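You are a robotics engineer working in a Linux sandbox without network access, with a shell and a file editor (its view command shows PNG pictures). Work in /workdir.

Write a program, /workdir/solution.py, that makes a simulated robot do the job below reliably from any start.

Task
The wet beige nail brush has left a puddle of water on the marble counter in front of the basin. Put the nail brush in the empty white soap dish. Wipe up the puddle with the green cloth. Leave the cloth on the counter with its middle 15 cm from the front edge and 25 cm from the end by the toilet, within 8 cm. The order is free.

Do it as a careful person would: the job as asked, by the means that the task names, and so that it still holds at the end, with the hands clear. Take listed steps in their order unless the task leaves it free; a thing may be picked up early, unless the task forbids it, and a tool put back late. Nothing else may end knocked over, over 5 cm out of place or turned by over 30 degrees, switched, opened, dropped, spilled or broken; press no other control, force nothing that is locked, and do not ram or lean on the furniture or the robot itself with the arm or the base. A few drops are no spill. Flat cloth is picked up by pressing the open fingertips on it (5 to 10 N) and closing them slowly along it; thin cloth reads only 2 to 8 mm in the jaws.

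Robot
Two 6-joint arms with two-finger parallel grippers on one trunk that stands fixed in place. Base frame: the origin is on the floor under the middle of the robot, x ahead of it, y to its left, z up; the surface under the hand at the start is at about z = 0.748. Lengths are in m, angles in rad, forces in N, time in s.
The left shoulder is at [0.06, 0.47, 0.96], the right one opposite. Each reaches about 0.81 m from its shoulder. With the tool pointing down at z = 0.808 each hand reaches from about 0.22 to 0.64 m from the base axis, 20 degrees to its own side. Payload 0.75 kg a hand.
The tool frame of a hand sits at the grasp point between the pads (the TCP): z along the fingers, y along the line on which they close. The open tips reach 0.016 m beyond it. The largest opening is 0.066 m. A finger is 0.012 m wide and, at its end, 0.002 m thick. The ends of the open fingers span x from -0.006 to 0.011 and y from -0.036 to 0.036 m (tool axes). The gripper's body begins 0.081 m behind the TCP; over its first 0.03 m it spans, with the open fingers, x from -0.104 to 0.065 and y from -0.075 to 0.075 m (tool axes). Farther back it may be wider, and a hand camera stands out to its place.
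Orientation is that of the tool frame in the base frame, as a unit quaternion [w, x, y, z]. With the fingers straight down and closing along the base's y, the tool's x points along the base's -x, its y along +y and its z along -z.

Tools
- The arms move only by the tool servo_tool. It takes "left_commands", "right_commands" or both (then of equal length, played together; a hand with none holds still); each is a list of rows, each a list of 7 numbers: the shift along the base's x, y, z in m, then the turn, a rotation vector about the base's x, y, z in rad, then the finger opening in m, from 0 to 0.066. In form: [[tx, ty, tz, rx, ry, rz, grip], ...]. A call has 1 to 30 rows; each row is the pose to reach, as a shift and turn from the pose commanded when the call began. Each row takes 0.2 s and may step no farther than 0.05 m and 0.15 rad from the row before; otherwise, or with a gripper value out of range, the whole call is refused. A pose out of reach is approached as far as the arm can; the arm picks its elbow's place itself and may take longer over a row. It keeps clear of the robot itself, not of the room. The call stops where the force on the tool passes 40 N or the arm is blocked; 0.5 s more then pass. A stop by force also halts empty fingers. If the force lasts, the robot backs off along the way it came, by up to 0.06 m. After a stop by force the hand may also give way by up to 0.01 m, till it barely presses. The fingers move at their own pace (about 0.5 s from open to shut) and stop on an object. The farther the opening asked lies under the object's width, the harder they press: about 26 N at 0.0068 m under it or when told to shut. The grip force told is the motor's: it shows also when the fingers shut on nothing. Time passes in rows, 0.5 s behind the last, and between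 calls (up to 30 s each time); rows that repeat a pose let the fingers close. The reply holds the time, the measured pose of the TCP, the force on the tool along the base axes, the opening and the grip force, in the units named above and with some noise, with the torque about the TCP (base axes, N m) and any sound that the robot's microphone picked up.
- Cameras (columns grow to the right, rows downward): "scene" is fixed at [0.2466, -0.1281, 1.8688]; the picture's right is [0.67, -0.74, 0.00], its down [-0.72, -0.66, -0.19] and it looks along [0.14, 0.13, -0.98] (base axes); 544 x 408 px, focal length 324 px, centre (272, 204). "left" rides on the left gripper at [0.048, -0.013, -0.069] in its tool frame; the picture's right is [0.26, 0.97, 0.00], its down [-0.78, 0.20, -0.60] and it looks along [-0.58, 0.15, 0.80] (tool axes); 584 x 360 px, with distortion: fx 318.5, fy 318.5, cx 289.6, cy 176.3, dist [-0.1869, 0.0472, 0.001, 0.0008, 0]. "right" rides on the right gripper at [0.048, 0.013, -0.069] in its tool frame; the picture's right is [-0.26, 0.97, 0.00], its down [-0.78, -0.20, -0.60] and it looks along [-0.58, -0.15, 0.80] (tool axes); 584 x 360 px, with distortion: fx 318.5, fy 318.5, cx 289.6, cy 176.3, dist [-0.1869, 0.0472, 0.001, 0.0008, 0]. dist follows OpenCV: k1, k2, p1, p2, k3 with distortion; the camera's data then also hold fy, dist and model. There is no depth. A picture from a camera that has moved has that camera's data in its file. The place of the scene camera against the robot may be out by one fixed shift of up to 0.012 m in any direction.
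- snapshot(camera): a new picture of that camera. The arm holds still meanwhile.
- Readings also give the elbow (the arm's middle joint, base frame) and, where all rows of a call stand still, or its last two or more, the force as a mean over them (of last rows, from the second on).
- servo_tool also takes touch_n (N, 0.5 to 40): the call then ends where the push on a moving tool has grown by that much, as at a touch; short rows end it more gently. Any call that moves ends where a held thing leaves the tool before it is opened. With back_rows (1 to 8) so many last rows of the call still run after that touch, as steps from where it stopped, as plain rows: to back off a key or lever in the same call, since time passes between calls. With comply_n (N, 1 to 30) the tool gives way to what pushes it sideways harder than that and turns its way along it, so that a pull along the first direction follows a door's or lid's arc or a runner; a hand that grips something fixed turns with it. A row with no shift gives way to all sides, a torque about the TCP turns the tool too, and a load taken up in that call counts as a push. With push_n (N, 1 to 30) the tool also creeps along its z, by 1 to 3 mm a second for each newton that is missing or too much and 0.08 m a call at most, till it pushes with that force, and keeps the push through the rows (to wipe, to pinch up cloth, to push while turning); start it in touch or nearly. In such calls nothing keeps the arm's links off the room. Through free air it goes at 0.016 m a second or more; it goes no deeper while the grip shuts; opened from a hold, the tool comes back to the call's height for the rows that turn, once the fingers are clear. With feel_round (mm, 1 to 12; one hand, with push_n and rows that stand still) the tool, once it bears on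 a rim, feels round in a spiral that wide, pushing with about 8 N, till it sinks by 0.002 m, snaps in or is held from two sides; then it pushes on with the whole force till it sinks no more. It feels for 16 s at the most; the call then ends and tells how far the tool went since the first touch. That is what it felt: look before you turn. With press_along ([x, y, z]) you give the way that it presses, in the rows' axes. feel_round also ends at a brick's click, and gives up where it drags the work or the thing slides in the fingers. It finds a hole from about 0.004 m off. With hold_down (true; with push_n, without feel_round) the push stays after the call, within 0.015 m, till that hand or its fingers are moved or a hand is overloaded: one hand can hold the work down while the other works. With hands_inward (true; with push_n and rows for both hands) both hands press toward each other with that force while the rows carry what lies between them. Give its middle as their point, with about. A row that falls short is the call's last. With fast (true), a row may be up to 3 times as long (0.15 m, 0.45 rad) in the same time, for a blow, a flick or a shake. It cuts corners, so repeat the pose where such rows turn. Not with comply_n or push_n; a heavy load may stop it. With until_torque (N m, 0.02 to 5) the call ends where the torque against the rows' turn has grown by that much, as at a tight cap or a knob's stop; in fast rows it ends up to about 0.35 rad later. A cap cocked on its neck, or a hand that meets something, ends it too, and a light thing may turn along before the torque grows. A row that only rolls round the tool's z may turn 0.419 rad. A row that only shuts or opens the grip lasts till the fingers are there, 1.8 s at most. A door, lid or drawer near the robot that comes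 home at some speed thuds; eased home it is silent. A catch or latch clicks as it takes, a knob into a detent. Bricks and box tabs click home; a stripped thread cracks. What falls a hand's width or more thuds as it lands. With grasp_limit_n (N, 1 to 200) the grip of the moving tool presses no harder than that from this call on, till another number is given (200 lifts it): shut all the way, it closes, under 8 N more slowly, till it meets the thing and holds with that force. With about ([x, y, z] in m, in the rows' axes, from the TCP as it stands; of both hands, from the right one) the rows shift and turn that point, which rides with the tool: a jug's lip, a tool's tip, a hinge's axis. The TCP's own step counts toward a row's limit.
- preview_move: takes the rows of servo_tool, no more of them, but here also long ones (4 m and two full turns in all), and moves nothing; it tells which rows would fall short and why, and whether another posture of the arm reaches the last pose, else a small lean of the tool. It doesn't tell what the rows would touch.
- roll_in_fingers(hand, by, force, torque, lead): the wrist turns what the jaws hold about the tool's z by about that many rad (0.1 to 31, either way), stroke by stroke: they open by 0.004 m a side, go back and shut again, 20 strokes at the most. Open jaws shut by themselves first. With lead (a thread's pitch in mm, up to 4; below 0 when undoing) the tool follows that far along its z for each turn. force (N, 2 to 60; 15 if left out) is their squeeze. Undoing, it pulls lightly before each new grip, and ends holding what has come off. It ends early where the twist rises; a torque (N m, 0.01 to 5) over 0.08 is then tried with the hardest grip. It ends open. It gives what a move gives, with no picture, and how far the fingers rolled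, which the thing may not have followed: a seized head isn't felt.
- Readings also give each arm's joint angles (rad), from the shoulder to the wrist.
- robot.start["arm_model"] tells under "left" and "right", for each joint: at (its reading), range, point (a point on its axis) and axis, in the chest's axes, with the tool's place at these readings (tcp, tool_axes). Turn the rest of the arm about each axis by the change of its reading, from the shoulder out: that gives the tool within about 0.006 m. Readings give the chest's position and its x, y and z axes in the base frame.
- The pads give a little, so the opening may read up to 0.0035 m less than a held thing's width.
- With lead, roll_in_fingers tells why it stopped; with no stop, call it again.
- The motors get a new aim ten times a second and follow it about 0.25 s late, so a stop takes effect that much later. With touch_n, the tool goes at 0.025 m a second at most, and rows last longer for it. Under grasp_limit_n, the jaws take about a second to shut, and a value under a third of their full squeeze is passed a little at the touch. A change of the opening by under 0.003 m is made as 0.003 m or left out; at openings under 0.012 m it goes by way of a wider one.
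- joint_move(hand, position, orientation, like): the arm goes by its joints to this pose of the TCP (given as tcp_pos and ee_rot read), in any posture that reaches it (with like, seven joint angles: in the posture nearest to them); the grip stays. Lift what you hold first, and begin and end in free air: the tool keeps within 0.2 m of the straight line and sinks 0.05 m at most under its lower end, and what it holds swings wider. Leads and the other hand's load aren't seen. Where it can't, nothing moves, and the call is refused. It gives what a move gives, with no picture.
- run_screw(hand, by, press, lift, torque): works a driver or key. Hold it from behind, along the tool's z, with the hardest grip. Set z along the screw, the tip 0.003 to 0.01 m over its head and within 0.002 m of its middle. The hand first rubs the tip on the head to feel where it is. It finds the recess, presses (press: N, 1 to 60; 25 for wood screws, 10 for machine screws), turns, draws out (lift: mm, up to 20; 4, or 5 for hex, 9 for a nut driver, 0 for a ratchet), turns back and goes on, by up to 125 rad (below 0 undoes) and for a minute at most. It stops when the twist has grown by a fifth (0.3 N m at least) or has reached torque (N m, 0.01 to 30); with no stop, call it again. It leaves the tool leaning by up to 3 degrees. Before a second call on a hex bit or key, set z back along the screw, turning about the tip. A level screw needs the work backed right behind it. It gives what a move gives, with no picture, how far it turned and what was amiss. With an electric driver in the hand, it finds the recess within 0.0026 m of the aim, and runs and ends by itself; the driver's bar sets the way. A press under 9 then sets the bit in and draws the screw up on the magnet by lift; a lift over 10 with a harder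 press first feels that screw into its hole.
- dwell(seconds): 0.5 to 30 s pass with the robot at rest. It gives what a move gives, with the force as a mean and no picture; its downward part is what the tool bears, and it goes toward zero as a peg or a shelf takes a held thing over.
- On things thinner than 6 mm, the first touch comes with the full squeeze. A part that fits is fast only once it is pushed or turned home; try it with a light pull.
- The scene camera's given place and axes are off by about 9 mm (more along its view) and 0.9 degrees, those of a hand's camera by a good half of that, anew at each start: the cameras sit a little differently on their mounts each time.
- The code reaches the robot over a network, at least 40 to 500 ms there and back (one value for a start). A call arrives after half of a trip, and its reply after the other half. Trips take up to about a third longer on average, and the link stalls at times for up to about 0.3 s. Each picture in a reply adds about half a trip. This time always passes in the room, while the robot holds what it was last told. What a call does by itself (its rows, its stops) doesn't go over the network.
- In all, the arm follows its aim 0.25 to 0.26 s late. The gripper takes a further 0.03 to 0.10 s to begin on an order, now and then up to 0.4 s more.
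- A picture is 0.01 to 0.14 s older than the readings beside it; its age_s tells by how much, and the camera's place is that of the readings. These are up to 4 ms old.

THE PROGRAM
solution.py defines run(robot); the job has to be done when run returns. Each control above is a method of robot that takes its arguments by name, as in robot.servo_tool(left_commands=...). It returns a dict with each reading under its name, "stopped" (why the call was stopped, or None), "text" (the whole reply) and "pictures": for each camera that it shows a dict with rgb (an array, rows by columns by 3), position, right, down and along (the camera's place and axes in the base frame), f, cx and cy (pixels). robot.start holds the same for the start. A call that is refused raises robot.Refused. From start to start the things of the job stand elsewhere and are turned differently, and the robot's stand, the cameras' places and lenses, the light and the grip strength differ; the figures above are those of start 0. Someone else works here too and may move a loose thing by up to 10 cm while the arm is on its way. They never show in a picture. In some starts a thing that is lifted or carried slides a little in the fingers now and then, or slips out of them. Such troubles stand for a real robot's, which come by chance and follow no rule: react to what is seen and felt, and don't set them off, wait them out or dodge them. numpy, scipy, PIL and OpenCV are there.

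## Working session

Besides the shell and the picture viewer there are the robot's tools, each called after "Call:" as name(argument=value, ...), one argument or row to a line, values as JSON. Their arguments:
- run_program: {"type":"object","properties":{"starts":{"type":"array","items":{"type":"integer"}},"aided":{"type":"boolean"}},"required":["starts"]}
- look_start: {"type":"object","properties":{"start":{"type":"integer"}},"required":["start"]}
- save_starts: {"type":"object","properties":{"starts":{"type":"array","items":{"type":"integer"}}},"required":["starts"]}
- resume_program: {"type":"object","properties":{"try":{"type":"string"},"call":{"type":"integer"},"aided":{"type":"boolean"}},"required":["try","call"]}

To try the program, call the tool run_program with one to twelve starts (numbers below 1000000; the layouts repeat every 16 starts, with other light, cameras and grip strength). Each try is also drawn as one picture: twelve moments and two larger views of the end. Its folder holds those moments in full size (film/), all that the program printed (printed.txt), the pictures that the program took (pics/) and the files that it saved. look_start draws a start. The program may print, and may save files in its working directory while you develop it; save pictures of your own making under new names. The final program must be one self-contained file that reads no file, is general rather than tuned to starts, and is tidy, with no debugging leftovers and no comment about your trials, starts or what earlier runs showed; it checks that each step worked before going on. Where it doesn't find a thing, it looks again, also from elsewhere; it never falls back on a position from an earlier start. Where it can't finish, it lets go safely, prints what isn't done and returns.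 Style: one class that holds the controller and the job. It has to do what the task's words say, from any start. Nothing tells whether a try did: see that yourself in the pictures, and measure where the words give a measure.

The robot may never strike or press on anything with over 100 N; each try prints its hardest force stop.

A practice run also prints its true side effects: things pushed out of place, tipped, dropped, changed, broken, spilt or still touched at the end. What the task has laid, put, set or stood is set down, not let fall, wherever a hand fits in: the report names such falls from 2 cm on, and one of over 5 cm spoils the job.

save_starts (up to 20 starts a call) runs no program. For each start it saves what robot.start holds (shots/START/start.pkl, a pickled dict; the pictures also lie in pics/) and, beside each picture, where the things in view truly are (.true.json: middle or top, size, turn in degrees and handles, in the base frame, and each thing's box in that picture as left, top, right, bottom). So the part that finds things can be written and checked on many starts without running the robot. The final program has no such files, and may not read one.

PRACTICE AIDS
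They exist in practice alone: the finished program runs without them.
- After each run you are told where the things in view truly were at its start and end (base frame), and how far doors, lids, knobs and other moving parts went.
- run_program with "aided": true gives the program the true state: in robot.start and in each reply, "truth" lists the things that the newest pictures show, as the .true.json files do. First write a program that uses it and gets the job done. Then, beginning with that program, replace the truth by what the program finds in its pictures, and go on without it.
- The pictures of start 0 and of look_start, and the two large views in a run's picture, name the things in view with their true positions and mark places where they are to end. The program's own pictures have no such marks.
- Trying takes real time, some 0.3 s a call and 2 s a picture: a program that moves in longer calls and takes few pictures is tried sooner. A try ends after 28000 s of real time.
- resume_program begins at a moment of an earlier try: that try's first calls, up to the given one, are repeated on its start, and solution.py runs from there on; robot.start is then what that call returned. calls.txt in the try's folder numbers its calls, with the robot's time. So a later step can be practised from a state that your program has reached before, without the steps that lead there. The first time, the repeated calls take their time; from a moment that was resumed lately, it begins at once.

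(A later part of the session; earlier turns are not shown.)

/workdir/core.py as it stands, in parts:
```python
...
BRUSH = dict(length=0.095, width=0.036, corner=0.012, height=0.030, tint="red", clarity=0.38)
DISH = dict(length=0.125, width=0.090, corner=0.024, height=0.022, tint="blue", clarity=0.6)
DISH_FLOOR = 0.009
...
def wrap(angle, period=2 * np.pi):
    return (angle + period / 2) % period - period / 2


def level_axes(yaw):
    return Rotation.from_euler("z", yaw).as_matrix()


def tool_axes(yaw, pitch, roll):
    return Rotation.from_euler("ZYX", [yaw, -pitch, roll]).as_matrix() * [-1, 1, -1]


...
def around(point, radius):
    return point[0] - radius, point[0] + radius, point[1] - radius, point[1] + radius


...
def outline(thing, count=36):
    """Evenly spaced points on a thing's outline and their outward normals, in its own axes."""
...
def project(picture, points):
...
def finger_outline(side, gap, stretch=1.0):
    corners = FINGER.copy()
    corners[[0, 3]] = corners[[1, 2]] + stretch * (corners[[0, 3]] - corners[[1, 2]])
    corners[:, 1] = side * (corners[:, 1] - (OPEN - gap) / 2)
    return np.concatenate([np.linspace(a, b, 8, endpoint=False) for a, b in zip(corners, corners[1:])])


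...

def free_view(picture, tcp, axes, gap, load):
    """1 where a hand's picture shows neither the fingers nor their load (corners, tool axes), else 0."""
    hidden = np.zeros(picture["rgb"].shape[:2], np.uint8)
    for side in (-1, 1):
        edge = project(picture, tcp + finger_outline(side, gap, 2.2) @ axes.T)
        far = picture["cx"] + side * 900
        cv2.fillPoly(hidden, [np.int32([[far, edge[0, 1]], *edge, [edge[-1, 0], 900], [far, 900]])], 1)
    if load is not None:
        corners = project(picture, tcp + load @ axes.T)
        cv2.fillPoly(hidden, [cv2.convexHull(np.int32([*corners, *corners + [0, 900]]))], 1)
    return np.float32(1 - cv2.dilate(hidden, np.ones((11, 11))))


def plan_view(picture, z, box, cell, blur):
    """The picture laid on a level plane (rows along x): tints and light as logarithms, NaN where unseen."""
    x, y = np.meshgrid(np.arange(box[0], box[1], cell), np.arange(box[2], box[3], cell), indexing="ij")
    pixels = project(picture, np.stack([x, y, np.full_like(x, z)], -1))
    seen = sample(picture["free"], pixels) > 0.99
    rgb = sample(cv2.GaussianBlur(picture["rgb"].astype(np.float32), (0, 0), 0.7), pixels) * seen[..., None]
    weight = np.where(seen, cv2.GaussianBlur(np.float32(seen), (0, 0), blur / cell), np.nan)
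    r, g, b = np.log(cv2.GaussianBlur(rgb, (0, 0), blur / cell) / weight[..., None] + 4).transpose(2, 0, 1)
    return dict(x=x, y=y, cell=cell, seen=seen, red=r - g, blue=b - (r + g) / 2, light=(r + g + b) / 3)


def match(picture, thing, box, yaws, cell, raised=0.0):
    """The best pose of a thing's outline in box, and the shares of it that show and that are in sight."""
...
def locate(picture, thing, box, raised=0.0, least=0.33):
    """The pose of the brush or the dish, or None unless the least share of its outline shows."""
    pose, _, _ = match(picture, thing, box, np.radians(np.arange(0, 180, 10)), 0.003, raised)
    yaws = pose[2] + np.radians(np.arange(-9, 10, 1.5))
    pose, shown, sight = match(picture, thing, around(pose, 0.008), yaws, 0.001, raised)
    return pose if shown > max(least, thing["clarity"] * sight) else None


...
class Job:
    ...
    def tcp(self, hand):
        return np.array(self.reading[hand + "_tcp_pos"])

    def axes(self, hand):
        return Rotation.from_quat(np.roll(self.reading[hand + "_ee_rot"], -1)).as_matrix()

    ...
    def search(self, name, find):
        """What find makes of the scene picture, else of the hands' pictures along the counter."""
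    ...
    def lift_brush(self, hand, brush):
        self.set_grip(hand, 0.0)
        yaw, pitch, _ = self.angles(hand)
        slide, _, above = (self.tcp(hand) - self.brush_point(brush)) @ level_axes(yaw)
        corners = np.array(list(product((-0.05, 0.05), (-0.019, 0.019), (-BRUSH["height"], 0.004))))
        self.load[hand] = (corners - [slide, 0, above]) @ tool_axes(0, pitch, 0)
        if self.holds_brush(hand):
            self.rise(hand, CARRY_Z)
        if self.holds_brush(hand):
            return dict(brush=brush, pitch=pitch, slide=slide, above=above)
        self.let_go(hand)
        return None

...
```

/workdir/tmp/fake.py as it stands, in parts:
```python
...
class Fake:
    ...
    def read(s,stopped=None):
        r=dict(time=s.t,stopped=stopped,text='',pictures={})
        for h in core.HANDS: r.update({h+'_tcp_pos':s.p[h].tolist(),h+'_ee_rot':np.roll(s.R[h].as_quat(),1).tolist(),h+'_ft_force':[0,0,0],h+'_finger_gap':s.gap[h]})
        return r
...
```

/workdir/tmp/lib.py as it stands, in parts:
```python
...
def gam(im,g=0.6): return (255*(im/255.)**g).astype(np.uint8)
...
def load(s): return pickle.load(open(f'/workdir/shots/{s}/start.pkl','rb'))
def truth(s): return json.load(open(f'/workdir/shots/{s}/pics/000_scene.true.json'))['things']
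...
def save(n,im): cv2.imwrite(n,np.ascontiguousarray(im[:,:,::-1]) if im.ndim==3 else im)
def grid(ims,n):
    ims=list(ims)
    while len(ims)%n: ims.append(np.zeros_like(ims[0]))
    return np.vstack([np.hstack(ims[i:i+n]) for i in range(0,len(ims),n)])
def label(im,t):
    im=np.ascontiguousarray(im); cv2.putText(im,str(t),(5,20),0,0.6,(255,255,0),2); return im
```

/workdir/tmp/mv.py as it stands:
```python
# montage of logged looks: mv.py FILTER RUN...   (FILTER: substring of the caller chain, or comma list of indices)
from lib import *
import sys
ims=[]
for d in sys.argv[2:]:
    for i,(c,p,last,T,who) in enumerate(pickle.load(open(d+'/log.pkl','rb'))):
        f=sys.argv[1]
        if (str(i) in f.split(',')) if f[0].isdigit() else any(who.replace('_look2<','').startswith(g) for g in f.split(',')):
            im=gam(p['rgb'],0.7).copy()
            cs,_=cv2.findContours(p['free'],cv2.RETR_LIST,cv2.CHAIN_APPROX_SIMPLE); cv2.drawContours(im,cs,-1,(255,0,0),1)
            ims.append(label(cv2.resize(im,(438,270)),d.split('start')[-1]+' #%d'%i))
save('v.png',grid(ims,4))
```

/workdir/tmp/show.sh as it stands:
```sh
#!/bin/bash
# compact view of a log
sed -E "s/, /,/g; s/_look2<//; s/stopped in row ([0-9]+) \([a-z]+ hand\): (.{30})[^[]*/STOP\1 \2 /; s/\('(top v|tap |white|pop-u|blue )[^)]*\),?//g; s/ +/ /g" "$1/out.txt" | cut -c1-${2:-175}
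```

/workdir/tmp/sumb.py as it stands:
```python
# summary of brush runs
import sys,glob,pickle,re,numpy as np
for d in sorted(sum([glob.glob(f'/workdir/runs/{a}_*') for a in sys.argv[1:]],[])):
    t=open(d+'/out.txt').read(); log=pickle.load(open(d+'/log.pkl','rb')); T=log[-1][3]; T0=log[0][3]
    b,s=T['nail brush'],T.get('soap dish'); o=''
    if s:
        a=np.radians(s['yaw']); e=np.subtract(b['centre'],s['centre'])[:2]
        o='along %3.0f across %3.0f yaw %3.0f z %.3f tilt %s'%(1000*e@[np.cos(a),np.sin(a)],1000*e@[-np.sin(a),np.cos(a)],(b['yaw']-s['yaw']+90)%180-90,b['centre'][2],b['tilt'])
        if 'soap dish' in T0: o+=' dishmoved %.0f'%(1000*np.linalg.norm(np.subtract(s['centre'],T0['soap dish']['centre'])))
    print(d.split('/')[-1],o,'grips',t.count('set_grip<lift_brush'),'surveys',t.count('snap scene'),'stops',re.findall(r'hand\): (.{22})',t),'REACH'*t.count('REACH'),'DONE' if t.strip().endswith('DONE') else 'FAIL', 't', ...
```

```bash
cd /workdir/tmp && python sumb.py 012; for s in 54 49; do echo == $s; ./show.sh ../runs/012_start$s 210; done
```

```text
012_start32 along  -5 across   3 yaw  -2 z 0.774 tilt 0 dishmoved 0 grips 2 surveys 5 stops []  DONE t 89.6
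012_start48 along  -7 across   5 yaw  -1 z 0.774 tilt 0 dishmoved 0 grips 1 surveys 2 stops []  DONE t 49.1
012_start49 along  -3 across  10 yaw  -1 z 0.774 tilt 0 dishmoved 0 grips 1 surveys 2 stops []  DONE t 36.3
012_start50 along   7 across  -1 yaw  -2 z 0.774 tilt 0 dishmoved 0 grips 1 surveys 2 stops []  DONE t 38.3
012_start51 along -11 across  -0 yaw   1 z 0.774 tilt 0 dishmoved 1 grips 1 surveys 2 stops ['the force on the tool ']  DONE t 47.4
012_start52 along   8 across  -2 yaw  -3 z 0.774 tilt 0 dishmoved 0 grips 1 surveys 2 stops []  DONE t 52.0
012_start53 along  -4 across   1 yaw  -3 z 0.774 tilt 0 dishmoved 0 grips 1 surveys 2 stops []  DONE t 39.8
012_start54 along  14 across  -8 yaw  -9 z 0.781 tilt 13 dishmoved 4 grips 1 surveys 2 stops []  DONE t 44.1
== 54
 1 2.7 l n8 d[-0.043,0.28,0.018] -> [0.3016,0.5186,0.9992] [0,0,0] F[12.0,2.0,2.0] gap 0.0659 [move<travel<park] 2s
 2 6.8 r n16 d[0.01,-0.63,-0.064] -> [0.2945,-0.638,1.0075] [0,0,1] F[-8.0,8.0,-3.0] gap 0.0659 [move<travel<park] 3s
 3 snap scene #0 [search<find_brush_and_dish] [('nail ',[0.268,0.01,0.765],42.0,0),('green',[0.638,0.372,0.76],None,None),('soap ',[0.42,-0.214,0.76],-43.0,0),]
 dish [0.439,-0.22] -44 shown 0.93 sight 1.00
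 4 snap scene #1 [search<find_brush_and_dish] [('nail ',[0.268,0.01,0.765],42.0,0),('green',[0.638,0.372,0.76],None,None),('soap ',[0.42,-0.214,0.76],-43.0,0),]
 brush [0.29,0.004] 43 shown 0.60 sight 1.00
 5 11.8 r n16 d[-0.041,0.608,-0.123] -> [0.2562,-0.0384,0.8845] [42,0,0] F[-7.0,-14.0,-0.0] gap 0.0659 [move<travel<take_brush] 3s
 6 snap right #2 [take_brush<stow_brush] [('nail ',[0.268,0.01,0.765],42.0,0),('green',[0.638,0.372,0.76],None,None),('soap ',[0.42,-0.214,0.76],-43.0,0)]
 brush [0.271,-0.005] 47 shown 0.85 sight 1.00
 7 13.7 r n4 d[0.015,0.033,-0.066] -> [0.2701,-0.0059,0.8156] [47,0,0] F[-7.0,-14.0,4.0] gap 0.0659 [move<travel<take_brush] 1s
 8 snap right #3 [take_brush<stow_brush] [('nail ',[0.268,0.01,0.765],42.0,0),('green',[0.638,0.372,0.76],None,None),('soap ',[0.42,-0.214,0.76],-43.0,0)]
 brush [0.272,0.0] 47 shown 0.85 sight 1.00
 9 16.4 r n5 d[0.0,0.0,-0.038] -> [0.2721,-0.0016,0.7814] [47,0,0] F[0.0,2.0,4.0] gap 0.0659 [move<take_brush<stow_brush] 2s
 10 17.4 r n1 d[-0.002,-0.004,-0.003] -> [0.2708,-0.0044,0.7779] [47,0,0] F[1.0,2.0,4.0] gap 0.0659 [move<take_brush<stow_brush] 1s
 11 snap right #4 [take_brush<stow_brush] [('nail ',[0.268,0.01,0.765],42.0,0),('green',[0.638,0.372,0.76],None,None),('soap ',[0.42,-0.214,0.76],-43.0,0)]
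 brush [0.27,0.002] 47 shown 0.84 sight 1.00
 12 19.4 r n1 d[0.0,0.0,0.0] -> [0.27,-0.0062,0.7759] [47,0,0] F[-1.0,-1.0,6.0] gap 0.0351 inhand [10.0,7.0,-11.0] tilt 0 [set_grip<lift_brush<take_brush] 1s
 13 20.8 r n3 d[0.0,0.0,0.047] -> [0.2667,-0.0145,0.7983] [47,-2,-1] F[1.0,0.0,-8.0] gap 0.0351 inhand [9.0,7.0,-11.0] tilt 2 [move<rise<lift_brush] 1s
 14 21.9 r n2 d[0.003,0.008,0.025] -> [0.2708,-0.0058,0.8222] [47,0,0] F[2.0,5.0,-8.0] gap 0.0351 inhand [10.0,8.0,-10.0] tilt 1 [move<rise<lift_brush] 1s
 15 snap right #5 [side_view<put_in_dish] [('nail ',[0.272,0.007,0.812],45.0,1),('green',[0.638,0.372,0.76],None,None),('soap ',[0.42,-0.214,0.76],-43.0,0)]
 16 25.4 r n12 d[0.224,-0.15,-0.007] -> [0.4935,-0.1474,0.8378] [-44,3,0] F[-17.0,-14.0,0.0] gap 0.0351 inhand [5.0,1.0,-10.0] tilt 2 [move<carry<put_in_dish] 3s
 17 26.3 r n1 d[0.001,-0.008,-0.015] -> [0.4989,-0.1551,0.8274] [-44,0,0] F[2.0,1.0,5.0] gap 0.0351 inhand [5.0,1.0,-10.0] tilt 1 [move<carry<put_in_dish] 1s
 18 snap right #6 [dish_from_beside<put_in_dish] [('nail ',[0.503,-0.158,0.817],-47.0,1),('green',[0.638,0.372,0.76],None,None),('soap ',[0.42,-0.214,0.76],-43.0,0),]
 dish [0.418,-0.23] -48 shown 0.36 sight 0.47
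 19 28.4 r n5 d[-0.079,-0.076,0.001] -> [0.4151,-0.2331,0.8098] [-47,0,-2] F[13.0,10.0,-7.0] gap 0.0351 inhand [5.0,1.0,-10.0] tilt 3 [move<carry<hover] 2s
 20 29.3 r n1 d[0.004,0.002,0.013] -> [0.4188,-0.2324,0.8231] [-49,0,0] F[14.0,9.0,-5.0] gap 0.0351 inhand [5.0,1.0,-10.0] tilt 1 [move<carry<hover] 1s
 21 30.4 r n2 d[0.001,0.001,-0.016] -> [0.4227,-0.2296,0.821] [-48,0,1] F[6.0,2.0,2.0] gap 0.0351 inhand [5.0,2.0,-9.0] tilt 2 [move<hover<put_in_dish] 1s
 22 31.6 r n2 d[-0.003,-0.001,-0.014] -> [0.419,-0.2311,0.8092] [-48,0,0] F[-7.0,-6.0,2.0] gap 0.0351 inhand [5.0,2.0,-10.0] tilt 1 [move<hover<put_in_dish] 1s
 23 snap right #7 [put_in_dish<stow_brush] [('nail ',[0.424,-0.234,0.799],-51.0,1),('green',[0.638,0.372,0.76],None,None),('soap ',[0.42,-0.214,0.76],-43.0,0),]
 dish [0.421,-0.227] -44 shown 0.15 sight 0.17
 24 34.6 r n10 d[0.0,0.0,0.0] -> [0.4212,-0.2279,0.7894] [-48,0,1] F[-0.0,2.0,8.0] gap 0.0351 inhand [6.0,2.0,-7.0] tilt 11 [press_down<put_in_dish<stow_brush] 4s
 25 37.4 r n10 d[0.0,0.0,0.0] -> [0.4214,-0.2275,0.7877] [-48,0,1] F[-1.0,0.0,11.0] gap 0.0351 inhand [6.0,1.0,-7.0] tilt 13 [press_down<put_in_dish<stow_brush] 4s
 26 38.3 r n1 d[0.0,0.0,0.0] -> [0.4205,-0.2283,0.7841] [-48,0,0] F[2.0,3.0,6.0] gap 0.0529 [set_grip<let_go<put_in_dish] 1s
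 27 39.6 r n3 d[0.0,0.0,0.04] -> [0.4141,-0.2334,0.8045] [-48,0,-1] F[-0.0,1.0,-10.0] gap 0.0529 [move<rise<let_go] 1s
 28 40.7 r n2 d[0.006,0.005,0.02] -> [0.4211,-0.2286,0.8239] [-48,0,0] F[4.0,2.0,-7.0] gap 0.0529 [move<rise<let_go] 1s
 29 41.9 r n1 d[0.0,0.0,0.0] -> [0.4216,-0.2285,0.8259] [-48,0,0] F[1.0,0.0,-8.0] gap 0.0659 [set_grip<let_go<put_in_dish] 1s
 30 43.0 r n2 d[0.0,0.0,0.032] -> [0.4216,-0.2285,0.8559] [-48,0,0] F[0.0,0.0,-9.0] gap 0.0659 [move<rise<travel] 1s
 31 44.1 r n2 d[-0.018,0.043,0.032] -> [0.4065,-0.1862,0.8877] [-44,0,0] F[1.0,0.0,-9.0] gap 0.0659 [move<travel<look_at] 1s
 32 snap right #8 [look_at<settle_brush] [('nail ',[0.422,-0.232,0.781],-52.0,13),('green',[0.638,0.372,0.76],None,None),('soap ',[0.417,-0.217,0.76],-43.0,0)]
 dish [0.419,-0.229] -40 shown 0.85 sight 1.00
 brush [0.423,-0.238] -49 shown 0.75 sight 1.00
 lies_in -> 1.0
DONE
== 49
 1 2.3 l n8 d[-0.052,0.294,-0.017] -> [0.3003,0.5191,1.0024] [0,0,0] F[12.0,3.0,3.0] gap 0.0659 [move<travel<park] 2s
 2 5.7 r n14 d[-0.042,-0.548,-0.0] -> [0.298,-0.6347,1.0069] [0,0,1] F[-10.0,7.0,-7.0] gap 0.0659 [move<travel<park] 2s
 3 snap scene #0 [search<find_brush_and_dish] [('nail ',[0.346,-0.138,0.765],-53.0,0),('green',[0.688,0.372,0.76],None,None),('soap ',[0.473,-0.387,0.76],-145.0,0),('towel',[0.156,0.385,0.604],None,None)]
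 dish [0.486,-0.387] 35 shown 0.78 sight 1.00
 4 snap scene #1 [search<find_brush_and_dish] [('nail ',[0.346,-0.138,0.765],-53.0,0),('green',[0.688,0.372,0.76],None,None),('soap ',[0.473,-0.387,0.76],-145.0,0),('towel',[0.156,0.385,0.604],None,None)]
 brush [0.362,-0.144] -52 shown 0.56 sight 1.00
 5 9.6 r n14 d[0.034,0.531,-0.125] -> [0.3316,-0.1154,0.8804] [-52,1,0] F[-10.0,-13.0,-2.0] gap 0.0659 [move<travel<take_brush] 3s
 6 snap right #2 [take_brush<stow_brush] [('nail ',[0.346,-0.138,0.765],-53.0,0),('green',[0.688,0.372,0.76],None,None),('soap ',[0.473,-0.387,0.76],-145.0,0),('towel',[0.156,0.385,0.604],None,None)]
 brush [0.353,-0.135] -52 shown 0.81 sight 1.00
 7 11.5 r n4 d[0.021,-0.02,-0.062] -> [0.3545,-0.1287,0.8222] [-53,0,0] F[3.0,5.0,5.0] gap 0.0659 [move<travel<take_brush] 1s
 8 12.2 r n1 d[-0.001,-0.006,-0.004] -> [0.3518,-0.1344,0.8164] [-52,0,0] F[4.0,5.0,4.0] gap 0.0659 [move<travel<take_brush] 1s
 9 snap right #3 [take_brush<stow_brush] [('nail ',[0.346,-0.138,0.765],-53.0,0),('green',[0.688,0.372,0.76],None,None),('soap ',[0.473,-0.387,0.76],-145.0,0),('towel',[0.156,0.385,0.604],None,None)]
 brush [0.348,-0.133] -52 shown 0.70 sight 0.83
 10 14.6 r n5 d[0.0,0.0,-0.038] -> [0.3526,-0.1352,0.7796] [-52,0,0] F[3.0,4.0,4.0] gap 0.0659 [move<take_brush<stow_brush] 2s
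 11 snap right #4 [take_brush<stow_brush] [('nail ',[0.346,-0.138,0.765],-53.0,0),('green',[0.688,0.372,0.76],None,None),('soap ',[0.473,-0.387,0.76],-145.0,0),('towel',[0.156,0.385,0.604],None,None)]
 brush [0.346,-0.133] -51 shown 0.68 sight 0.81
 12 16.8 r n1 d[0.0,0.0,0.0] -> [0.3524,-0.1354,0.7793] [-52,0,0] F[-5.0,-5.0,4.0] gap 0.0350 inhand [-2.0,-2.0,-14.0] tilt 2 [set_grip<lift_brush<take_brush] 2s
 13 18.0 r n3 d[0.0,0.0,0.044] -> [0.3459,-0.1426,0.8026] [-52,0,-2] F[-2.0,-2.0,-9.0] gap 0.0350 inhand [-2.0,-3.0,-14.0] tilt 5 [move<rise<lift_brush] 1s
 14 18.9 r n2 d[0.007,0.007,0.02] -> [0.3527,-0.1364,0.8226] [-52,0,0] F[-3.0,-2.0,-9.0] gap 0.0350 inhand [-3.0,-3.0,-14.0] tilt 2 [move<rise<lift_brush] 1s
 15 snap right #5 [side_view<put_in_dish] [('nail ',[0.349,-0.136,0.809],-53.0,2),('green',[0.688,0.372,0.76],None,None),('soap ',[0.473,-0.387,0.76],-145.0,0),('towel',[0.156,0.385,0.604],None,None)]
 16 21.8 r n11 d[0.078,-0.187,-0.008] -> [0.4306,-0.3164,0.8249] [35,-2,3] F[-8.0,-3.0,-5.0] gap 0.0350 inhand [-6.0,1.0,-14.0] tilt 7 [move<carry<put_in_dish] 3s
 17 22.6 r n1 d[0.0,-0.007,-0.002] -> [0.4341,-0.3245,0.8202] [35,0,0] F[16.0,4.0,-6.0] gap 0.0350 inhand [-5.0,-0.0,-15.0] tilt 4 [move<carry<put_in_dish] 1s
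 18 snap right #6 [dish_from_beside<put_in_dish] [('nail ',[0.43,-0.328,0.805],35.0,4),('green',[0.688,0.372,0.76],None,None),('soap ',[0.473,-0.387,0.76],-145.0,0),('towel',[0.156,0.385,0.604],None,None)]
 dish [0.479,-0.395] 35 shown 0.24 sight 0.25
 19 24.1 r n4 d[0.05,-0.067,-0.003] -> [0.4818,-0.3892,0.8268] [35,1,0] F[-16.0,-2.0,0.0] gap 0.0350 inhand [-5.0,-0.0,-16.0] tilt 5 [move<carry<hover] 1s
 20 25.0 r n2 d[0.002,-0.002,-0.016] -> [0.4824,-0.3915,0.8106] [35,0,0] F[-15.0,-2.0,2.0] gap 0.0350 inhand [-4.0,-0.0,-16.0] tilt 5 [move<hover<put_in_dish] 1s
 21 snap right #7 [put_in_dish<stow_brush] [('nail ',[0.479,-0.395,0.795],34.0,5),('green',[0.688,0.372,0.76],None,None),('soap ',[0.473,-0.387,0.76],-145.0,0),('towel',[0.156,0.385,0.604],None,None)]
 dish [0.475,-0.389] 35 shown 0.11 sight 0.11
 22 27.7 r n10 d[0.0,0.0,0.0] -> [0.4858,-0.3913,0.79] [35,0,0] F[-10.0,-2.0,14.0] gap 0.0350 inhand [-6.0,-0.0,-15.0] tilt 3 [press_down<put_in_dish<stow_brush] 3s
 23 30.3 r n10 d[0.0,0.0,0.0] -> [0.4861,-0.3912,0.7901] [35,0,0] F[-14.0,-2.0,11.0] gap 0.0350 inhand [-6.0,-1.0,-15.0] tilt 3 [press_down<put_in_dish<stow_brush] 3s
 24 31.3 r n1 d[0.0,0.0,0.0] -> [0.4863,-0.3912,0.7872] [35,0,0] F[-3.0,-1.0,5.0] gap 0.0530 [set_grip<let_go<put_in_dish] 1s
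 25 32.4 r n3 d[0.0,0.0,0.04] -> [0.4798,-0.3924,0.8087] [35,-1,1] F[-4.0,0.0,-9.0] gap 0.0531 [move<rise<let_go] 1s
 26 33.4 r n1 d[0.007,0.001,0.019] -> [0.4878,-0.3909,0.8272] [35,0,0] F[1.0,1.0,-8.0] gap 0.0531 [move<rise<let_go] 1s
 27 34.4 r n1 d[0.0,0.0,0.0] -> [0.4894,-0.3908,0.8296] [35,0,0] F[9.0,3.0,-5.0] gap 0.0659 [set_grip<let_go<put_in_dish] 1s
 28 35.3 r n2 d[0.0,0.0,0.028] -> [0.4885,-0.3906,0.855] [35,0,0] F[-4.0,-0.0,-9.0] gap 0.0659 [move<rise<travel] 1s
 29 36.3 r n2 d[-0.043,-0.025,0.033] -> [0.453,-0.4132,0.8958] [35,1,0] F[15.0,3.0,-3.0] gap 0.0659 [move<travel<look_at] 1s
 30 snap right #8 [look_at<settle_brush] [('nail ',[0.481,-0.394,0.774],34.0,0),('green',[0.688,0.372,0.76],None,None),('soap ',[0.473,-0.387,0.76],-145.0,0),('towel',[0.156,0.385,0.604],None,None),('spong',[0.
 dish [0.473,-0.397] 32 shown 0.58 sight 0.81
 brush [0.482,-0.402] 34 shown 0.94 sight 1.00
 lies_in -> 1.0
DONE
```

```bash
cd /workdir/tmp && python -c "
from lib import *
for t in truth(0):
    if t['name'] in('nail brush','soap dish','green cloth'): print(t)
"; ls ../runs | tr '\n' ' '; cat > te.py <<'E'
# errors of the final look: brush and dish vs truth in the hand's heading frame
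from lib import *
import sys,glob; sys.path.insert(0,'..'); import core as C
from scipy.spatial.transform import Rotation
def yawof(last): return Rotation.from_matrix(Rotation.from_quat(np.roll(last['right_ee_rot'],-1)).as_matrix()*[-1,1,-1]).as_euler('ZYX')[0]
for d in sorted(glob.glob('../runs/01[012]_*')):
    try: log=pickle.load(open(d+'/log.pkl','rb'))
    except Exception as e: continue
    for i,(c,p,last,T,who) in enumerate(log):
        if 'look_at<settle_brush' in who:
            p['free']=np.float32(p['free']); yaw=yawof(last); A=C.level_axes(yaw)[:2,:2]
            td,tb=T['soap dish'],T['nail brush']
            dish=C.locate(p,C.DISH,C.around(td['centre'],0.05)); br=C.locate(p,C.BRUSH,C.around(td['centre'],0.05),C.DISH_FLOOR)
            if dish is None or br is None: print(d,'none');continue
            ed=(dish[:2]-td['centre'][:2])@A*1000; eb=(br[:2]-tb['centre'][:2])@A*1000
            print(d[8:],i,'dish',ed.round(),'brush',eb.round(),'d-b',(ed-eb).round(),'dyaw',round(np.degrees(C.wrap(dish[2]-np.radians(td['yaw']),np.pi))),round(np.degrees(C.wrap(br[2]-np.radians(tb['yaw']),np.pi))),'tilt',tb['tilt'])
E
python te.py
```

```text
{'name': 'nail brush', 'centre': [0.248, -0.259, 0.765], 'size': [0.095, 0.036, 0.034], 'yaw': -167.0, 'tilt': 0, 'foot_top_z': [0.748, 0.782], 'box': [287, 273, 308, 301]}
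{'name': 'soap dish', 'top': [0.382, -0.428, 0.758], 'size': [0.091, 0.056], 'yaw': -174.0}
{'name': 'green cloth', 'centre': [0.688, 0.322, 0.76], 'corners': [[0.758, 0.387, 0.752], [0.648, 0.403, 0.754], [0.635, 0.265, 0.761], [0.723, 0.248, 0.757]], 'top_z': 0.777, 'own_corners': [[0.697, 0.41, 0.752], [0.746, 0.367, 0.754], [0.712, 0.417, 0.752], [0.668, 0.351, 0.757]], 'lies_open': 0.21, 'box': [237, 66, 281, 108]}
{'name': 'soap dish', 'centre': [0.382, -0.428, 0.76], 'size': [0.125, 0.09, 0.024], 'yaw': -174.0, 'tilt': 0, 'foot_top_z': [0.748, 0.772], 'box': [344, 271, 381, 313]}
002_start3 003_start1 004_start1 005_start13 006_start16 006_start18 006_start21 006_start27 006_start29 007_start16 007_start25 008_start32 008_start40 008_start41 008_start43 008_start45 008_start46 009_start16 010_start32 010_start41 010_start45 010_start46 011_start32 011_start48 011_start49 011_start50 011_start51 011_start52 011_start53 011_start54 012_start32 012_start48 012_start49 012_start50 012_start51 012_start52 012_start53 012_start54 ../runs/012_start32 none
012_start32 19 dish [-1. -2.] brush [ 1. -2.] d-b [-2.  0.] dyaw 4 5 tilt 0
012_start48 11 dish [ 1. -1.] brush [ 1. -1.] d-b [0. 0.] dyaw 5 5 tilt 0
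012_start49 8 dish [-6. -8.] brush [-4. -7.] d-b [-2. -1.] dyaw -2 0 tilt 0
012_start50 8 dish [1. 5.] brush [-0.  5.] d-b [2. 0.] dyaw 3 4 tilt 0
012_start51 8 dish [ 7. -1.] brush [ 1. -2.] d-b [6. 1.] dyaw -2 -3 tilt 0
012_start52 10 dish [2. 2.] brush [-1.  2.] d-b [4. 1.] dyaw 0 -1 tilt 0
012_start53 8 dish [-4. -6.] brush [-5. -6.] d-b [ 1. -0.] dyaw 2 1 tilt 0
012_start54 8 dish [10. -7.] brush [ 5. -4.] d-b [ 5. -4.] dyaw 3 2 tilt 13
```

```bash
cd /workdir/tmp && cat > te2.py <<'E'
from lib import *
import sys,glob,re; sys.path.insert(0,'..'); import core as C
def nums(s): return np.array([float(x) for x in re.findall(r'-?\d+\.?\d*',s)])
for d in sorted(sum([glob.glob(f'../runs/{a}_*') for a in sys.argv[1:]],[])):
    L=open(d+'/out.txt').read().split('\n'); log=pickle.load(open(d+'/log.pkl','rb'))
    brush=None
    for k,l in enumerate(L):
        if l.strip().startswith('brush [') and 'take_brush' in L[k-1]:
            brush=nums(l)[:3]; tb=log[int(re.search(r'#(\d+)',L[k-1]).group(1))][3]['nail brush']
        m=re.search(r'-> (\[.*?\]) (\[.*?\]) F',l)
        if m: tcp,ang=nums(m.group(1)),nums(m.group(2)); A=C.level_axes(np.radians(ang[0]))[:2,:2]
        if 'set_grip<lift_brush' in l:
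            off=(brush[:2]-tcp[:2])@A; tr=nums(l.split('inhand')[1].split(']')[0]) if 'inhand' in l else None
            o='grasp believed %s true %s'%((off*1000).round(),tr)
        if l.strip().startswith('dish [') and 'dish_from_beside' in L[k-1] and 'snap right' in L[k-1]:
            seen=nums(l); T=log[int(re.search(r'#(\d+)',L[k-1]).group(1))][3]
            eb=((tcp[:2]+A@[off[0],0])-T['nail brush']['centre'][:2])@A; ed=(seen[:2]-T['soap dish']['centre'][:2])@A
            o+=' | side from %s eb %s ed %s sight %.2f'%(((tcp[:2]-seen[:2])@A*1000).round(),(eb*1000).round(),(ed*1000).round(),seen[-1])
        if 'press_down<put_in_dish' in l and 'press_down' not in L[k+1] and 'inhand' in l:
            tr=nums(l.split('inhand')[1].split(']')[0])
            o+=' | land ctl %s inhand %s'%((((tcp[:2]+A@[off[0],0])-seen[:2])@A*1000).round(),tr); Al=A
    T=log[-1][3]; print(d[8:],o,'FINAL',(np.subtract(T['nail brush']['centre'],T['soap dish']['centre'])[:2]@Al*1000).round())
E
python te2.py 011 012 2>&1 | sed 's/\. / /g; s/\.\]/]/g'
```

```text
Traceback (most recent call last):
  File "/workdir/tmp/te2.py", line 22, in <module>
    T=log[-1][3]; print(d[8:],o,'FINAL',(np.subtract(T['nail brush']['centre'],T['soap dish']['centre'])[:2]@Al*1000).round())
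                              ^
NameError: name 'o' is not defined
```

```bash
cd /workdir/tmp && python te2.py 012 2>&1 | sed 's/\. / /g; s/\.\]/]/g'
```

```text
012_start32 grasp believed [ 1 -3] true [  5  -4 -11] | side from [-8 82] eb [-1  1] ed [ 9 -2] sight 0.22 | land ctl [-5 -0] inhand [  2  -1 -12] FINAL [ 5 -3]
012_start48 grasp believed [5 3] true [  3  -3 -11] | side from [-16  84] eb [0 2] ed [10 -2] sight 0.33 | land ctl [-2 -1] inhand [  4  -1 -11] FINAL [ 6 -5]
012_start49 grasp believed [-6 -4] true [ -2  -2 -14] | side from [ 4 84] eb [-0  1] ed [  0 -10] sight 0.25 | land ctl [ 2 -1] inhand [ -6  -1 -15] FINAL [  3 -10]
012_start50 grasp believed [ 9 -2] true [13 -2 -9] | side from [-41  74] eb [-2  1] ed [6 5] sight 0.25 | land ctl [-2 -4] inhand [12 -2 -9] FINAL [ 7 -2]
012_start51 grasp believed [ 3 -1] true [ 12  -3 -13] | side from [ 25 127] eb [8 6] ed [5 7] sight 0.44 | land ctl [11 -5] inhand [ -3  -3 -10] FINAL [11  1]
012_start52 grasp believed [-3 -4] true [  3  -1 -10] | side from [-21  99] eb [-4  1] ed [-2  4] sight 0.33 | land ctl [ 4 -4] inhand [  2  -1 -11] FINAL [ 8 -1]
012_start53 grasp believed [2 3] true [  3   2 -11] | side from [-28 -81] eb [-3 -0] ed [-2 -5] sight 0.42 | land ctl [4 4] inhand [  4   1 -12] FINAL [ 4 -1]
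012_start54 grasp believed [6 6] true [ 10   7 -11] | side from [  6 110] eb [ 1 -1] ed [ 10 -13] sight 0.47 | land ctl [6 4] inhand [ 6  1 -7] FINAL [14 -6]
```

```bash
cd /workdir/tmp && ./show.sh ../runs/012_start51 170 | sed -n 7,40p; python mv.py side_view,dish_from_beside,put_in_dish ../runs/012_start51 ../runs/012_start54 ../runs/012_start49 ../runs/012_start50
```

```text
 5 12.0 r n18 d[0.001,0.691,-0.127] -> [0.2983,0.0476,0.879] [-26,0,4] F[-9.0,-20.0,-2.0] gap 0.0660 [move<travel<take_brush] 3s
 6 snap right #2 [take_brush<stow_brush] [('nail ',[0.364,0.041,0.765],-26.0,0),('green',[0.688,0.372,0.76],None,None),('soap ',[0.394,-0.239,0.76],-96.0,0),('towel',[0.1
 brush [0.357,0.052] -27 shown 0.79 sight 1.00
 7 14.3 r n5 d[0.059,0.004,-0.062] -> [0.3558,0.0514,0.8162] [-27,0,8] F[-13.0,-21.0,2.0] gap 0.0660 [move<travel<take_brush] 1s
 8 snap right #3 [take_brush<stow_brush] [('nail ',[0.364,0.041,0.765],-26.0,0),('green',[0.688,0.372,0.76],None,None),('soap ',[0.394,-0.239,0.76],-96.0,0),('towel',[0.1
 brush [0.358,0.049] -27 shown 0.78 sight 0.92
 9 17.2 r n5 d[0.0,0.0,-0.038] -> [0.3588,0.0542,0.7809] [-27,0,9] F[1.0,3.0,6.0] gap 0.0660 [move<take_brush<stow_brush] 2s
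 10 18.2 r n1 d[-0.003,-0.003,-0.003] -> [0.3563,0.0502,0.7746] [-27,0,8] F[3.0,6.0,3.0] gap 0.0660 [move<take_brush<stow_brush] 1s
 11 19.6 r n1 d[-0.001,0.001,0.003] -> [0.356,0.0496,0.7777] [-27,0,7] F[-10.0,-20.0,2.0] gap 0.0660 STOP1 the force on the tool changed [move<take_brush<stow_brush] 1s
 12 snap right #4 [take_brush<stow_brush] [('nail ',[0.364,0.041,0.765],-26.0,0),('green',[0.688,0.372,0.76],None,None),('soap ',[0.394,-0.239,0.76],-96.0,0),('towel',[0.
 brush [0.357,0.048] -27 shown 0.75 sight 0.89
 13 21.4 r n1 d[0.0,0.0,0.0] -> [0.355,0.0507,0.778] [-27,0,7] F[-8.0,-16.0,2.0] gap 0.0350 inhand [12.0,-3.0,-13.0] tilt 0 [set_grip<lift_brush<take_brush] 1s
 14 22.8 r n3 d[0.0,0.0,0.045] -> [0.3516,0.0463,0.7964] [-27,0,5] F[2.0,3.0,-9.0] gap 0.0350 inhand [11.0,-3.0,-13.0] tilt 2 [move<rise<lift_brush] 1s
 15 24.1 r n2 d[0.003,0.004,0.027] -> [0.3549,0.0523,0.8242] [-27,0,7] F[6.0,9.0,-7.0] gap 0.0350 inhand [12.0,-3.0,-13.0] tilt 0 [move<rise<lift_brush] 1s
 16 snap right #5 [side_view<put_in_dish] [('nail ',[0.364,0.045,0.811],-27.0,0),('green',[0.688,0.372,0.76],None,None),('soap ',[0.394,-0.239,0.76],-96.0,0),('towel',[0.
 17 28.3 r n15 d[-0.088,-0.238,-0.008] -> [0.2688,-0.181,0.841] [81,-1,4] F[8.0,12.0,-6.0] gap 0.0350 inhand [-4.0,-4.0,-11.0] tilt 4 [move<carry<put_in_dish] 3s
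 18 29.3 r n1 d[-0.002,-0.005,-0.018] -> [0.2664,-0.1883,0.8237] [81,0,0] F[10.0,11.0,-6.0] gap 0.0350 inhand [-5.0,-5.0,-12.0] tilt 5 [move<carry<put_in_dish] 1s
 19 snap right #6 [dish_from_beside<put_in_dish] [('nail ',[0.272,-0.194,0.812],82.0,5),('green',[0.688,0.372,0.76],None,None),('soap ',[0.394,-0.239,0.76],-96.0,0),('tow
 dish [0.388,-0.233] 78 shown 0.42 sight 0.44
 20 31.7 r n6 d[0.123,-0.041,-0.007] -> [0.3862,-0.2276,0.8251] [79,1,0] F[-11.0,-7.0,2.0] gap 0.0350 inhand [-3.0,-3.0,-11.0] tilt 5 [move<carry<hover] 2s
 21 32.9 r n2 d[0.003,-0.002,-0.016] -> [0.39,-0.2286,0.8087] [78,0,0] F[-11.0,-7.0,2.0] gap 0.0350 inhand [-3.0,-4.0,-12.0] tilt 4 [move<hover<put_in_dish] 1s
 22 snap right #7 [put_in_dish<stow_brush] [('nail ',[0.393,-0.232,0.797],79.0,4),('green',[0.688,0.372,0.76],None,None),('soap ',[0.394,-0.239,0.76],-96.0,0),('towel',[0
 dish [0.391,-0.235] 82 shown 0.19 sight 0.19
 23 36.1 r n10 d[0.0,0.0,0.0] -> [0.3943,-0.2265,0.7854] [78,0,0] F[-2.0,-2.0,15.0] gap 0.0350 inhand [-3.0,-3.0,-10.0] tilt 2 [press_down<put_in_dish<stow_brush] 3s
 24 38.9 r n10 d[0.0,0.0,0.0] -> [0.3943,-0.2265,0.7852] [78,0,0] F[-3.0,-3.0,13.0] gap 0.0350 inhand [-3.0,-3.0,-10.0] tilt 2 [press_down<put_in_dish<stow_brush] 3s
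 25 41.0 r n1 d[0.0,0.0,0.0] -> [0.3943,-0.2266,0.7855] [78,0,0] F[0.0,1.0,-0.0] gap 0.0530 [set_grip<let_go<put_in_dish] 2s
 26 42.3 r n3 d[0.0,0.0,0.04] -> [0.387,-0.2321,0.803] [78,-1,1] F[0.0,1.0,-10.0] gap 0.0530 [move<rise<let_go] 1s
 27 43.5 r n2 d[0.007,0.006,0.022] -> [0.3946,-0.2271,0.8247] [77,0,0] F[-0.0,-0.0,-10.0] gap 0.0530 [move<rise<let_go] 1s
 28 44.7 r n1 d[0.0,0.0,0.0] -> [0.3946,-0.2268,0.826] [77,0,0] F[3.0,3.0,-8.0] gap 0.0660 [set_grip<let_go<put_in_dish] 1s
 29 45.9 r n2 d[0.0,0.0,0.032] -> [0.3968,-0.225,0.8564] [77,0,0] F[0.0,1.0,-8.0] gap 0.0660 [move<rise<travel] 1s
 30 47.4 r n3 d[-0.037,-0.067,0.023] -> [0.3642,-0.2879,0.8886] [81,0,0] F[12.0,8.0,-4.0] gap 0.0660 [move<travel<look_at] 1s
 31 snap right #8 [look_at<settle_brush] [('nail ',[0.396,-0.229,0.774],84.0,0),('green',[0.688,0.372,0.76],None,None),('soap ',[0.395,-0.24,0.76],-97.0,0),('towel',[0.15
 dish [0.397,-0.233] 81 shown 0.82 sight 1.00
 brush [0.398,-0.228] 81 shown 0.73 sight 1.00
```

View /workdir/tmp/v.png

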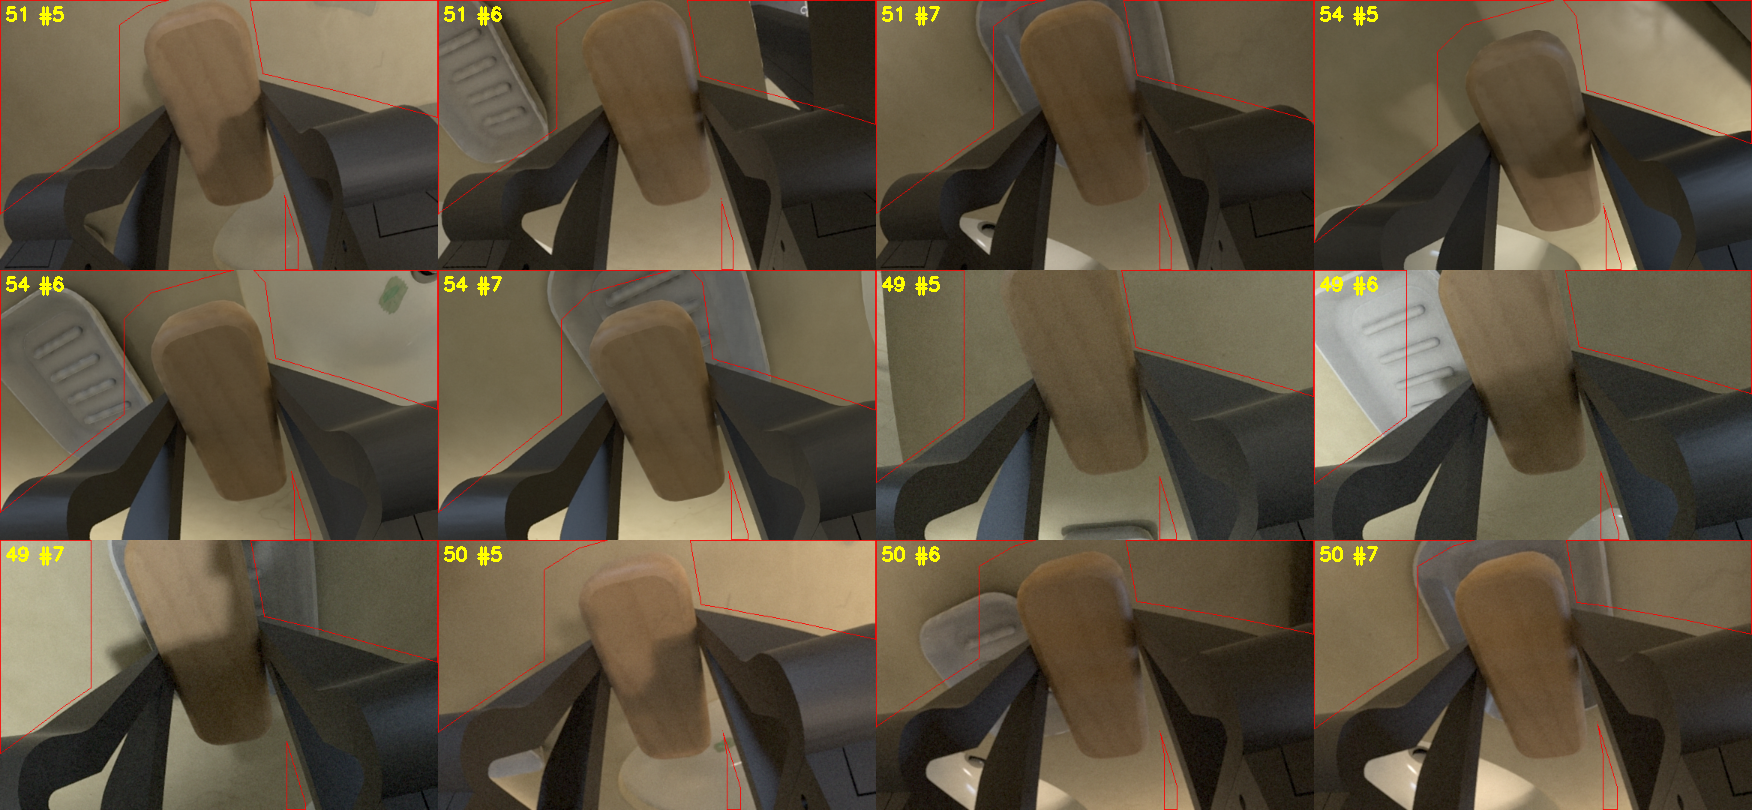

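```bash
cd /workdir && python - <<'E'
s=open('core.py').read()
old=s[s.index("def free_view"):s.index("def plan_view")]
new='''def free_view(picture, tcp, axes, gap, load):
    """1 where a hand's picture looks past the fingers and their load (points in tool axes), else 0."""
    hidden = np.zeros(picture["rgb"].shape[:2], np.uint8)
    for side in (-1, 1):
        edge = project(picture, tcp + finger_outline(side, gap, 2.2) @ axes.T)
        far = picture["cx"] + side * 900
        cv2.fillPoly(hidden, [np.int32([[far, edge[0, 1]], *edge, [edge[-1, 0], 900], [far, 900]])], 1)
    if load is not None:
        cv2.fillPoly(hidden, [cv2.convexHull(np.int32(project(picture, tcp + load @ axes.T)))], 1)
    _, parts = cv2.connectedComponents(1 - cv2.dilate(hidden, np.ones((11, 11))))
    return np.float32((parts > 0) & np.isin(parts, parts[0]))


'''
s=s.replace(old,new)
s=s.replace('corner=0.024, height=0.022','corner=0.024, height=0.024')
s=s.replace('''        corners = np.array(list(product((-0.05, 0.05), (-0.019, 0.019), (-BRUSH["height"], 0.004))))
        self.load[hand] = (corners - [slide, 0, above]) @ tool_axes(0, pitch, 0)
''','''        shape = np.array([(*point, z) for point in 1.05 * outline(BRUSH)[0] for z in (-BRUSH["height"], 0.002)])
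        self.load[hand] = (shape - [slide, 0, above]) @ tool_axes(0, pitch, 0)
''')
open('core.py','w').write(s)
E
cd tmp; python te.py; cat > te3.py <<'E'
from lib import *
import sys,glob,re; sys.path.insert(0,'..'); import core as C
from scipy.spatial.transform import Rotation
def nums(s): return np.array([float(x) for x in re.findall(r'-?\d+\.?\d*',s)])
ims=[]
for d in sorted(sum([glob.glob(f'../runs/{a}_*') for a in sys.argv[1:]],[])):
    L=open(d+'/out.txt').read().split('\n'); log=pickle.load(open(d+'/log.pkl','rb'))
    for k,l in enumerate(L):
        if l.strip().startswith('brush [') and 'take_brush' in L[k-1]: brush=nums(l)[:3]
        if l.strip().startswith('dish [') and 'snap scene' in L[k-1]: sd=nums(l)[:3]; sd[2]=np.radians(sd[2])
        m=re.search(r'-> (\[.*?\]) (\[.*?\]) F',l)
        if m: tcp,ang=nums(m.group(1)),np.radians(nums(m.group(2))); A=C.level_axes(ang[0])
        if 'set_grip<lift_brush' in l:
            slide,_,above=(tcp-[*brush[:2],0.778])@A
            shape=np.array([(*pt,z) for pt in 1.05*C.outline(C.BRUSH)[0] for z in (-0.03,0.002)])
            load_=(shape-[slide,0,above])@C.tool_axes(0,ang[1],0)
        if 'snap right' in l and ('dish_from_beside' in l or '[_look2<put_in_dish' in l):
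            c,p,last,T,who=log[int(re.search(r'#(\d+)',l).group(1))]
            ax=Rotation.from_quat(np.roll(last['right_ee_rot'],-1)).as_matrix()
            p['free']=C.free_view(p,tcp,ax,last['right_finger_gap'],load_)
            im=gam(p['rgb'],0.7).copy(); cs,_=cv2.findContours(np.uint8(p['free']),cv2.RETR_LIST,cv2.CHAIN_APPROX_SIMPLE); cv2.drawContours(im,cs,-1,(255,0,0),1)
            pose,_,_=C.match(p,C.DISH,C.around(sd,0.11 if 'beside' in l else 0.03),np.radians(np.arange(0,180,10)),0.003)
            pose,sh,si=C.match(p,C.DISH,C.around(pose,0.008),pose[2]+np.radians(np.arange(-9,10,1.5)),0.001)
            rim=C.outline(C.DISH,72)[0]@C.level_axes(pose[2])[:,:2].T+[*pose[:2],0.748+C.DISH['height']]
            for u in C.project(p,rim): cv2.circle(im,(int(u[0]),int(u[1])),2,(0,255,0),-1)
            ims.append(label(cv2.resize(im,(438,270)),d[-2:]))
            A2=A[:2,:2]; eb=((tcp[:2]-slide*A2[:,0])-T['nail brush']['centre'][:2])@A2; ed=(pose[:2]-T['soap dish']['centre'][:2])@A2
            sw=np.clip(C.wrap(sd[2]-pose[2],np.pi),-.12,.12); p2=tcp[:2]+C.level_axes(sw)[:2,:2]@(pose[:2]-tcp[:2]); ed2=(p2-T['soap dish']['centre'][:2])@A2
            print(d[8:],'side ' if 'beside' in l else 'hover','ed-eb',((ed-eb)*1000).round(),'swung',((ed2-eb)*1000).round(),'dyaw %.0f  brush yaw err %.0f scene yaw err %.0f'%(np.degrees(C.wrap(pose[2]-np.radians(T['soap dish']['yaw']),np.pi)),np.degrees(C.wrap(ang[0]-np.radians(T['nail brush']['yaw']),np.pi)),np.degrees(C.wrap(sd[2]-np.radians(T['soap dish']['yaw']),np.pi))),'shown %.2f sight %.2f'%(sh,si))
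save('v.png',grid(ims,4))
E
python te3.py 012
```

```text
../runs/012_start32 none
012_start32 19 dish [-2. -2.] brush [ 1. -2.] d-b [-3.  0.] dyaw 4 5 tilt 0
012_start48 11 dish [-0. -1.] brush [ 1. -1.] d-b [-1.  0.] dyaw 5 5 tilt 0
012_start49 8 dish [-5. -9.] brush [-4. -7.] d-b [-1. -2.] dyaw 0 0 tilt 0
012_start50 8 dish [1. 5.] brush [-0.  5.] d-b [1. 0.] dyaw 5 4 tilt 0
012_start51 8 dish [ 6. -0.] brush [ 1. -2.] d-b [5. 2.] dyaw -2 -3 tilt 0
012_start52 10 dish [-0.  2.] brush [-1.  2.] d-b [1. 1.] dyaw 0 -1 tilt 0
012_start53 8 dish [-5. -6.] brush [-5. -6.] d-b [0. 0.] dyaw 2 1 tilt 0
012_start54 8 dish [ 9. -6.] brush [ 5. -4.] d-b [ 4. -3.] dyaw 2 2 tilt 13
012_start32 side  ed-eb [-8. 13.] swung [ 1. 12.] dyaw -82  brush yaw err 5 scene yaw err -1 shown 0.16 sight 0.17
012_start32 side  ed-eb [-9. 14.] swung [-1. 13.] dyaw -85  brush yaw err 5 scene yaw err -1 shown 0.24 sight 0.25
012_start32 hover ed-eb [ 5. -1.] swung [ 5. -1.] dyaw 7  brush yaw err 5 scene yaw err -1 shown 0.16 sight 0.17
012_start48 side  ed-eb [ 9. -2.] swung [ 7. -2.] dyaw 2  brush yaw err 4 scene yaw err 1 shown 0.31 sight 0.33
012_start48 hover ed-eb [-1. -1.] swung [-0. -1.] dyaw 8  brush yaw err 4 scene yaw err 1 shown 0.18 sight 0.19
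012_start49 side  ed-eb [ 1. -8.] swung [ 0. -8.] dyaw 1  brush yaw err 0 scene yaw err 0 shown 0.24 sight 0.25
012_start49 hover ed-eb [-13.  -5.] swung [-13.  -6.] dyaw -2  brush yaw err 1 scene yaw err 0 shown 0.13 sight 0.14
012_start50 side  ed-eb [6. 6.] swung [2. 4.] dyaw 2  brush yaw err 4 scene yaw err -1 shown 0.27 sight 0.28
012_start50 hover ed-eb [7. 1.] swung [7. 0.] dyaw 3  brush yaw err 4 scene yaw err -1 shown 0.21 sight 0.22
012_start51 side  ed-eb [-4.  2.] swung [-2.  2.] dyaw -4  brush yaw err -1 scene yaw err -3 shown 0.40 sight 0.42
012_start51 hover ed-eb [-1.  0.] swung [-1.  0.] dyaw -5  brush yaw err -1 scene yaw err -3 shown 0.27 sight 0.28
012_start52 side  ed-eb [2. 4.] swung [-1.  4.] dyaw 0  brush yaw err -1 scene yaw err -1 shown 0.46 sight 0.47
012_start52 hover ed-eb [-4.  1.] swung [-4.  1.] dyaw -0  brush yaw err 0 scene yaw err -1 shown 0.24 sight 0.25
012_start53 side  ed-eb [ 4. -8.] swung [ 0. -6.] dyaw -5  brush yaw err 1 scene yaw err -2 shown 0.35 sight 0.39
012_start53 hover ed-eb [ 5. -3.] swung [ 5. -3.] dyaw -1  brush yaw err 1 scene yaw err -2 shown 0.32 sight 0.33
012_start54 side  ed-eb [  9. -10.] swung [  9. -10.] dyaw -1  brush yaw err 3 scene yaw err -1 shown 0.41 sight 0.56
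012_start54 hover ed-eb [ 4. -5.] swung [ 4. -5.] dyaw 0  brush yaw err 3 scene yaw err -1 shown 0.24 sight 0.25
```

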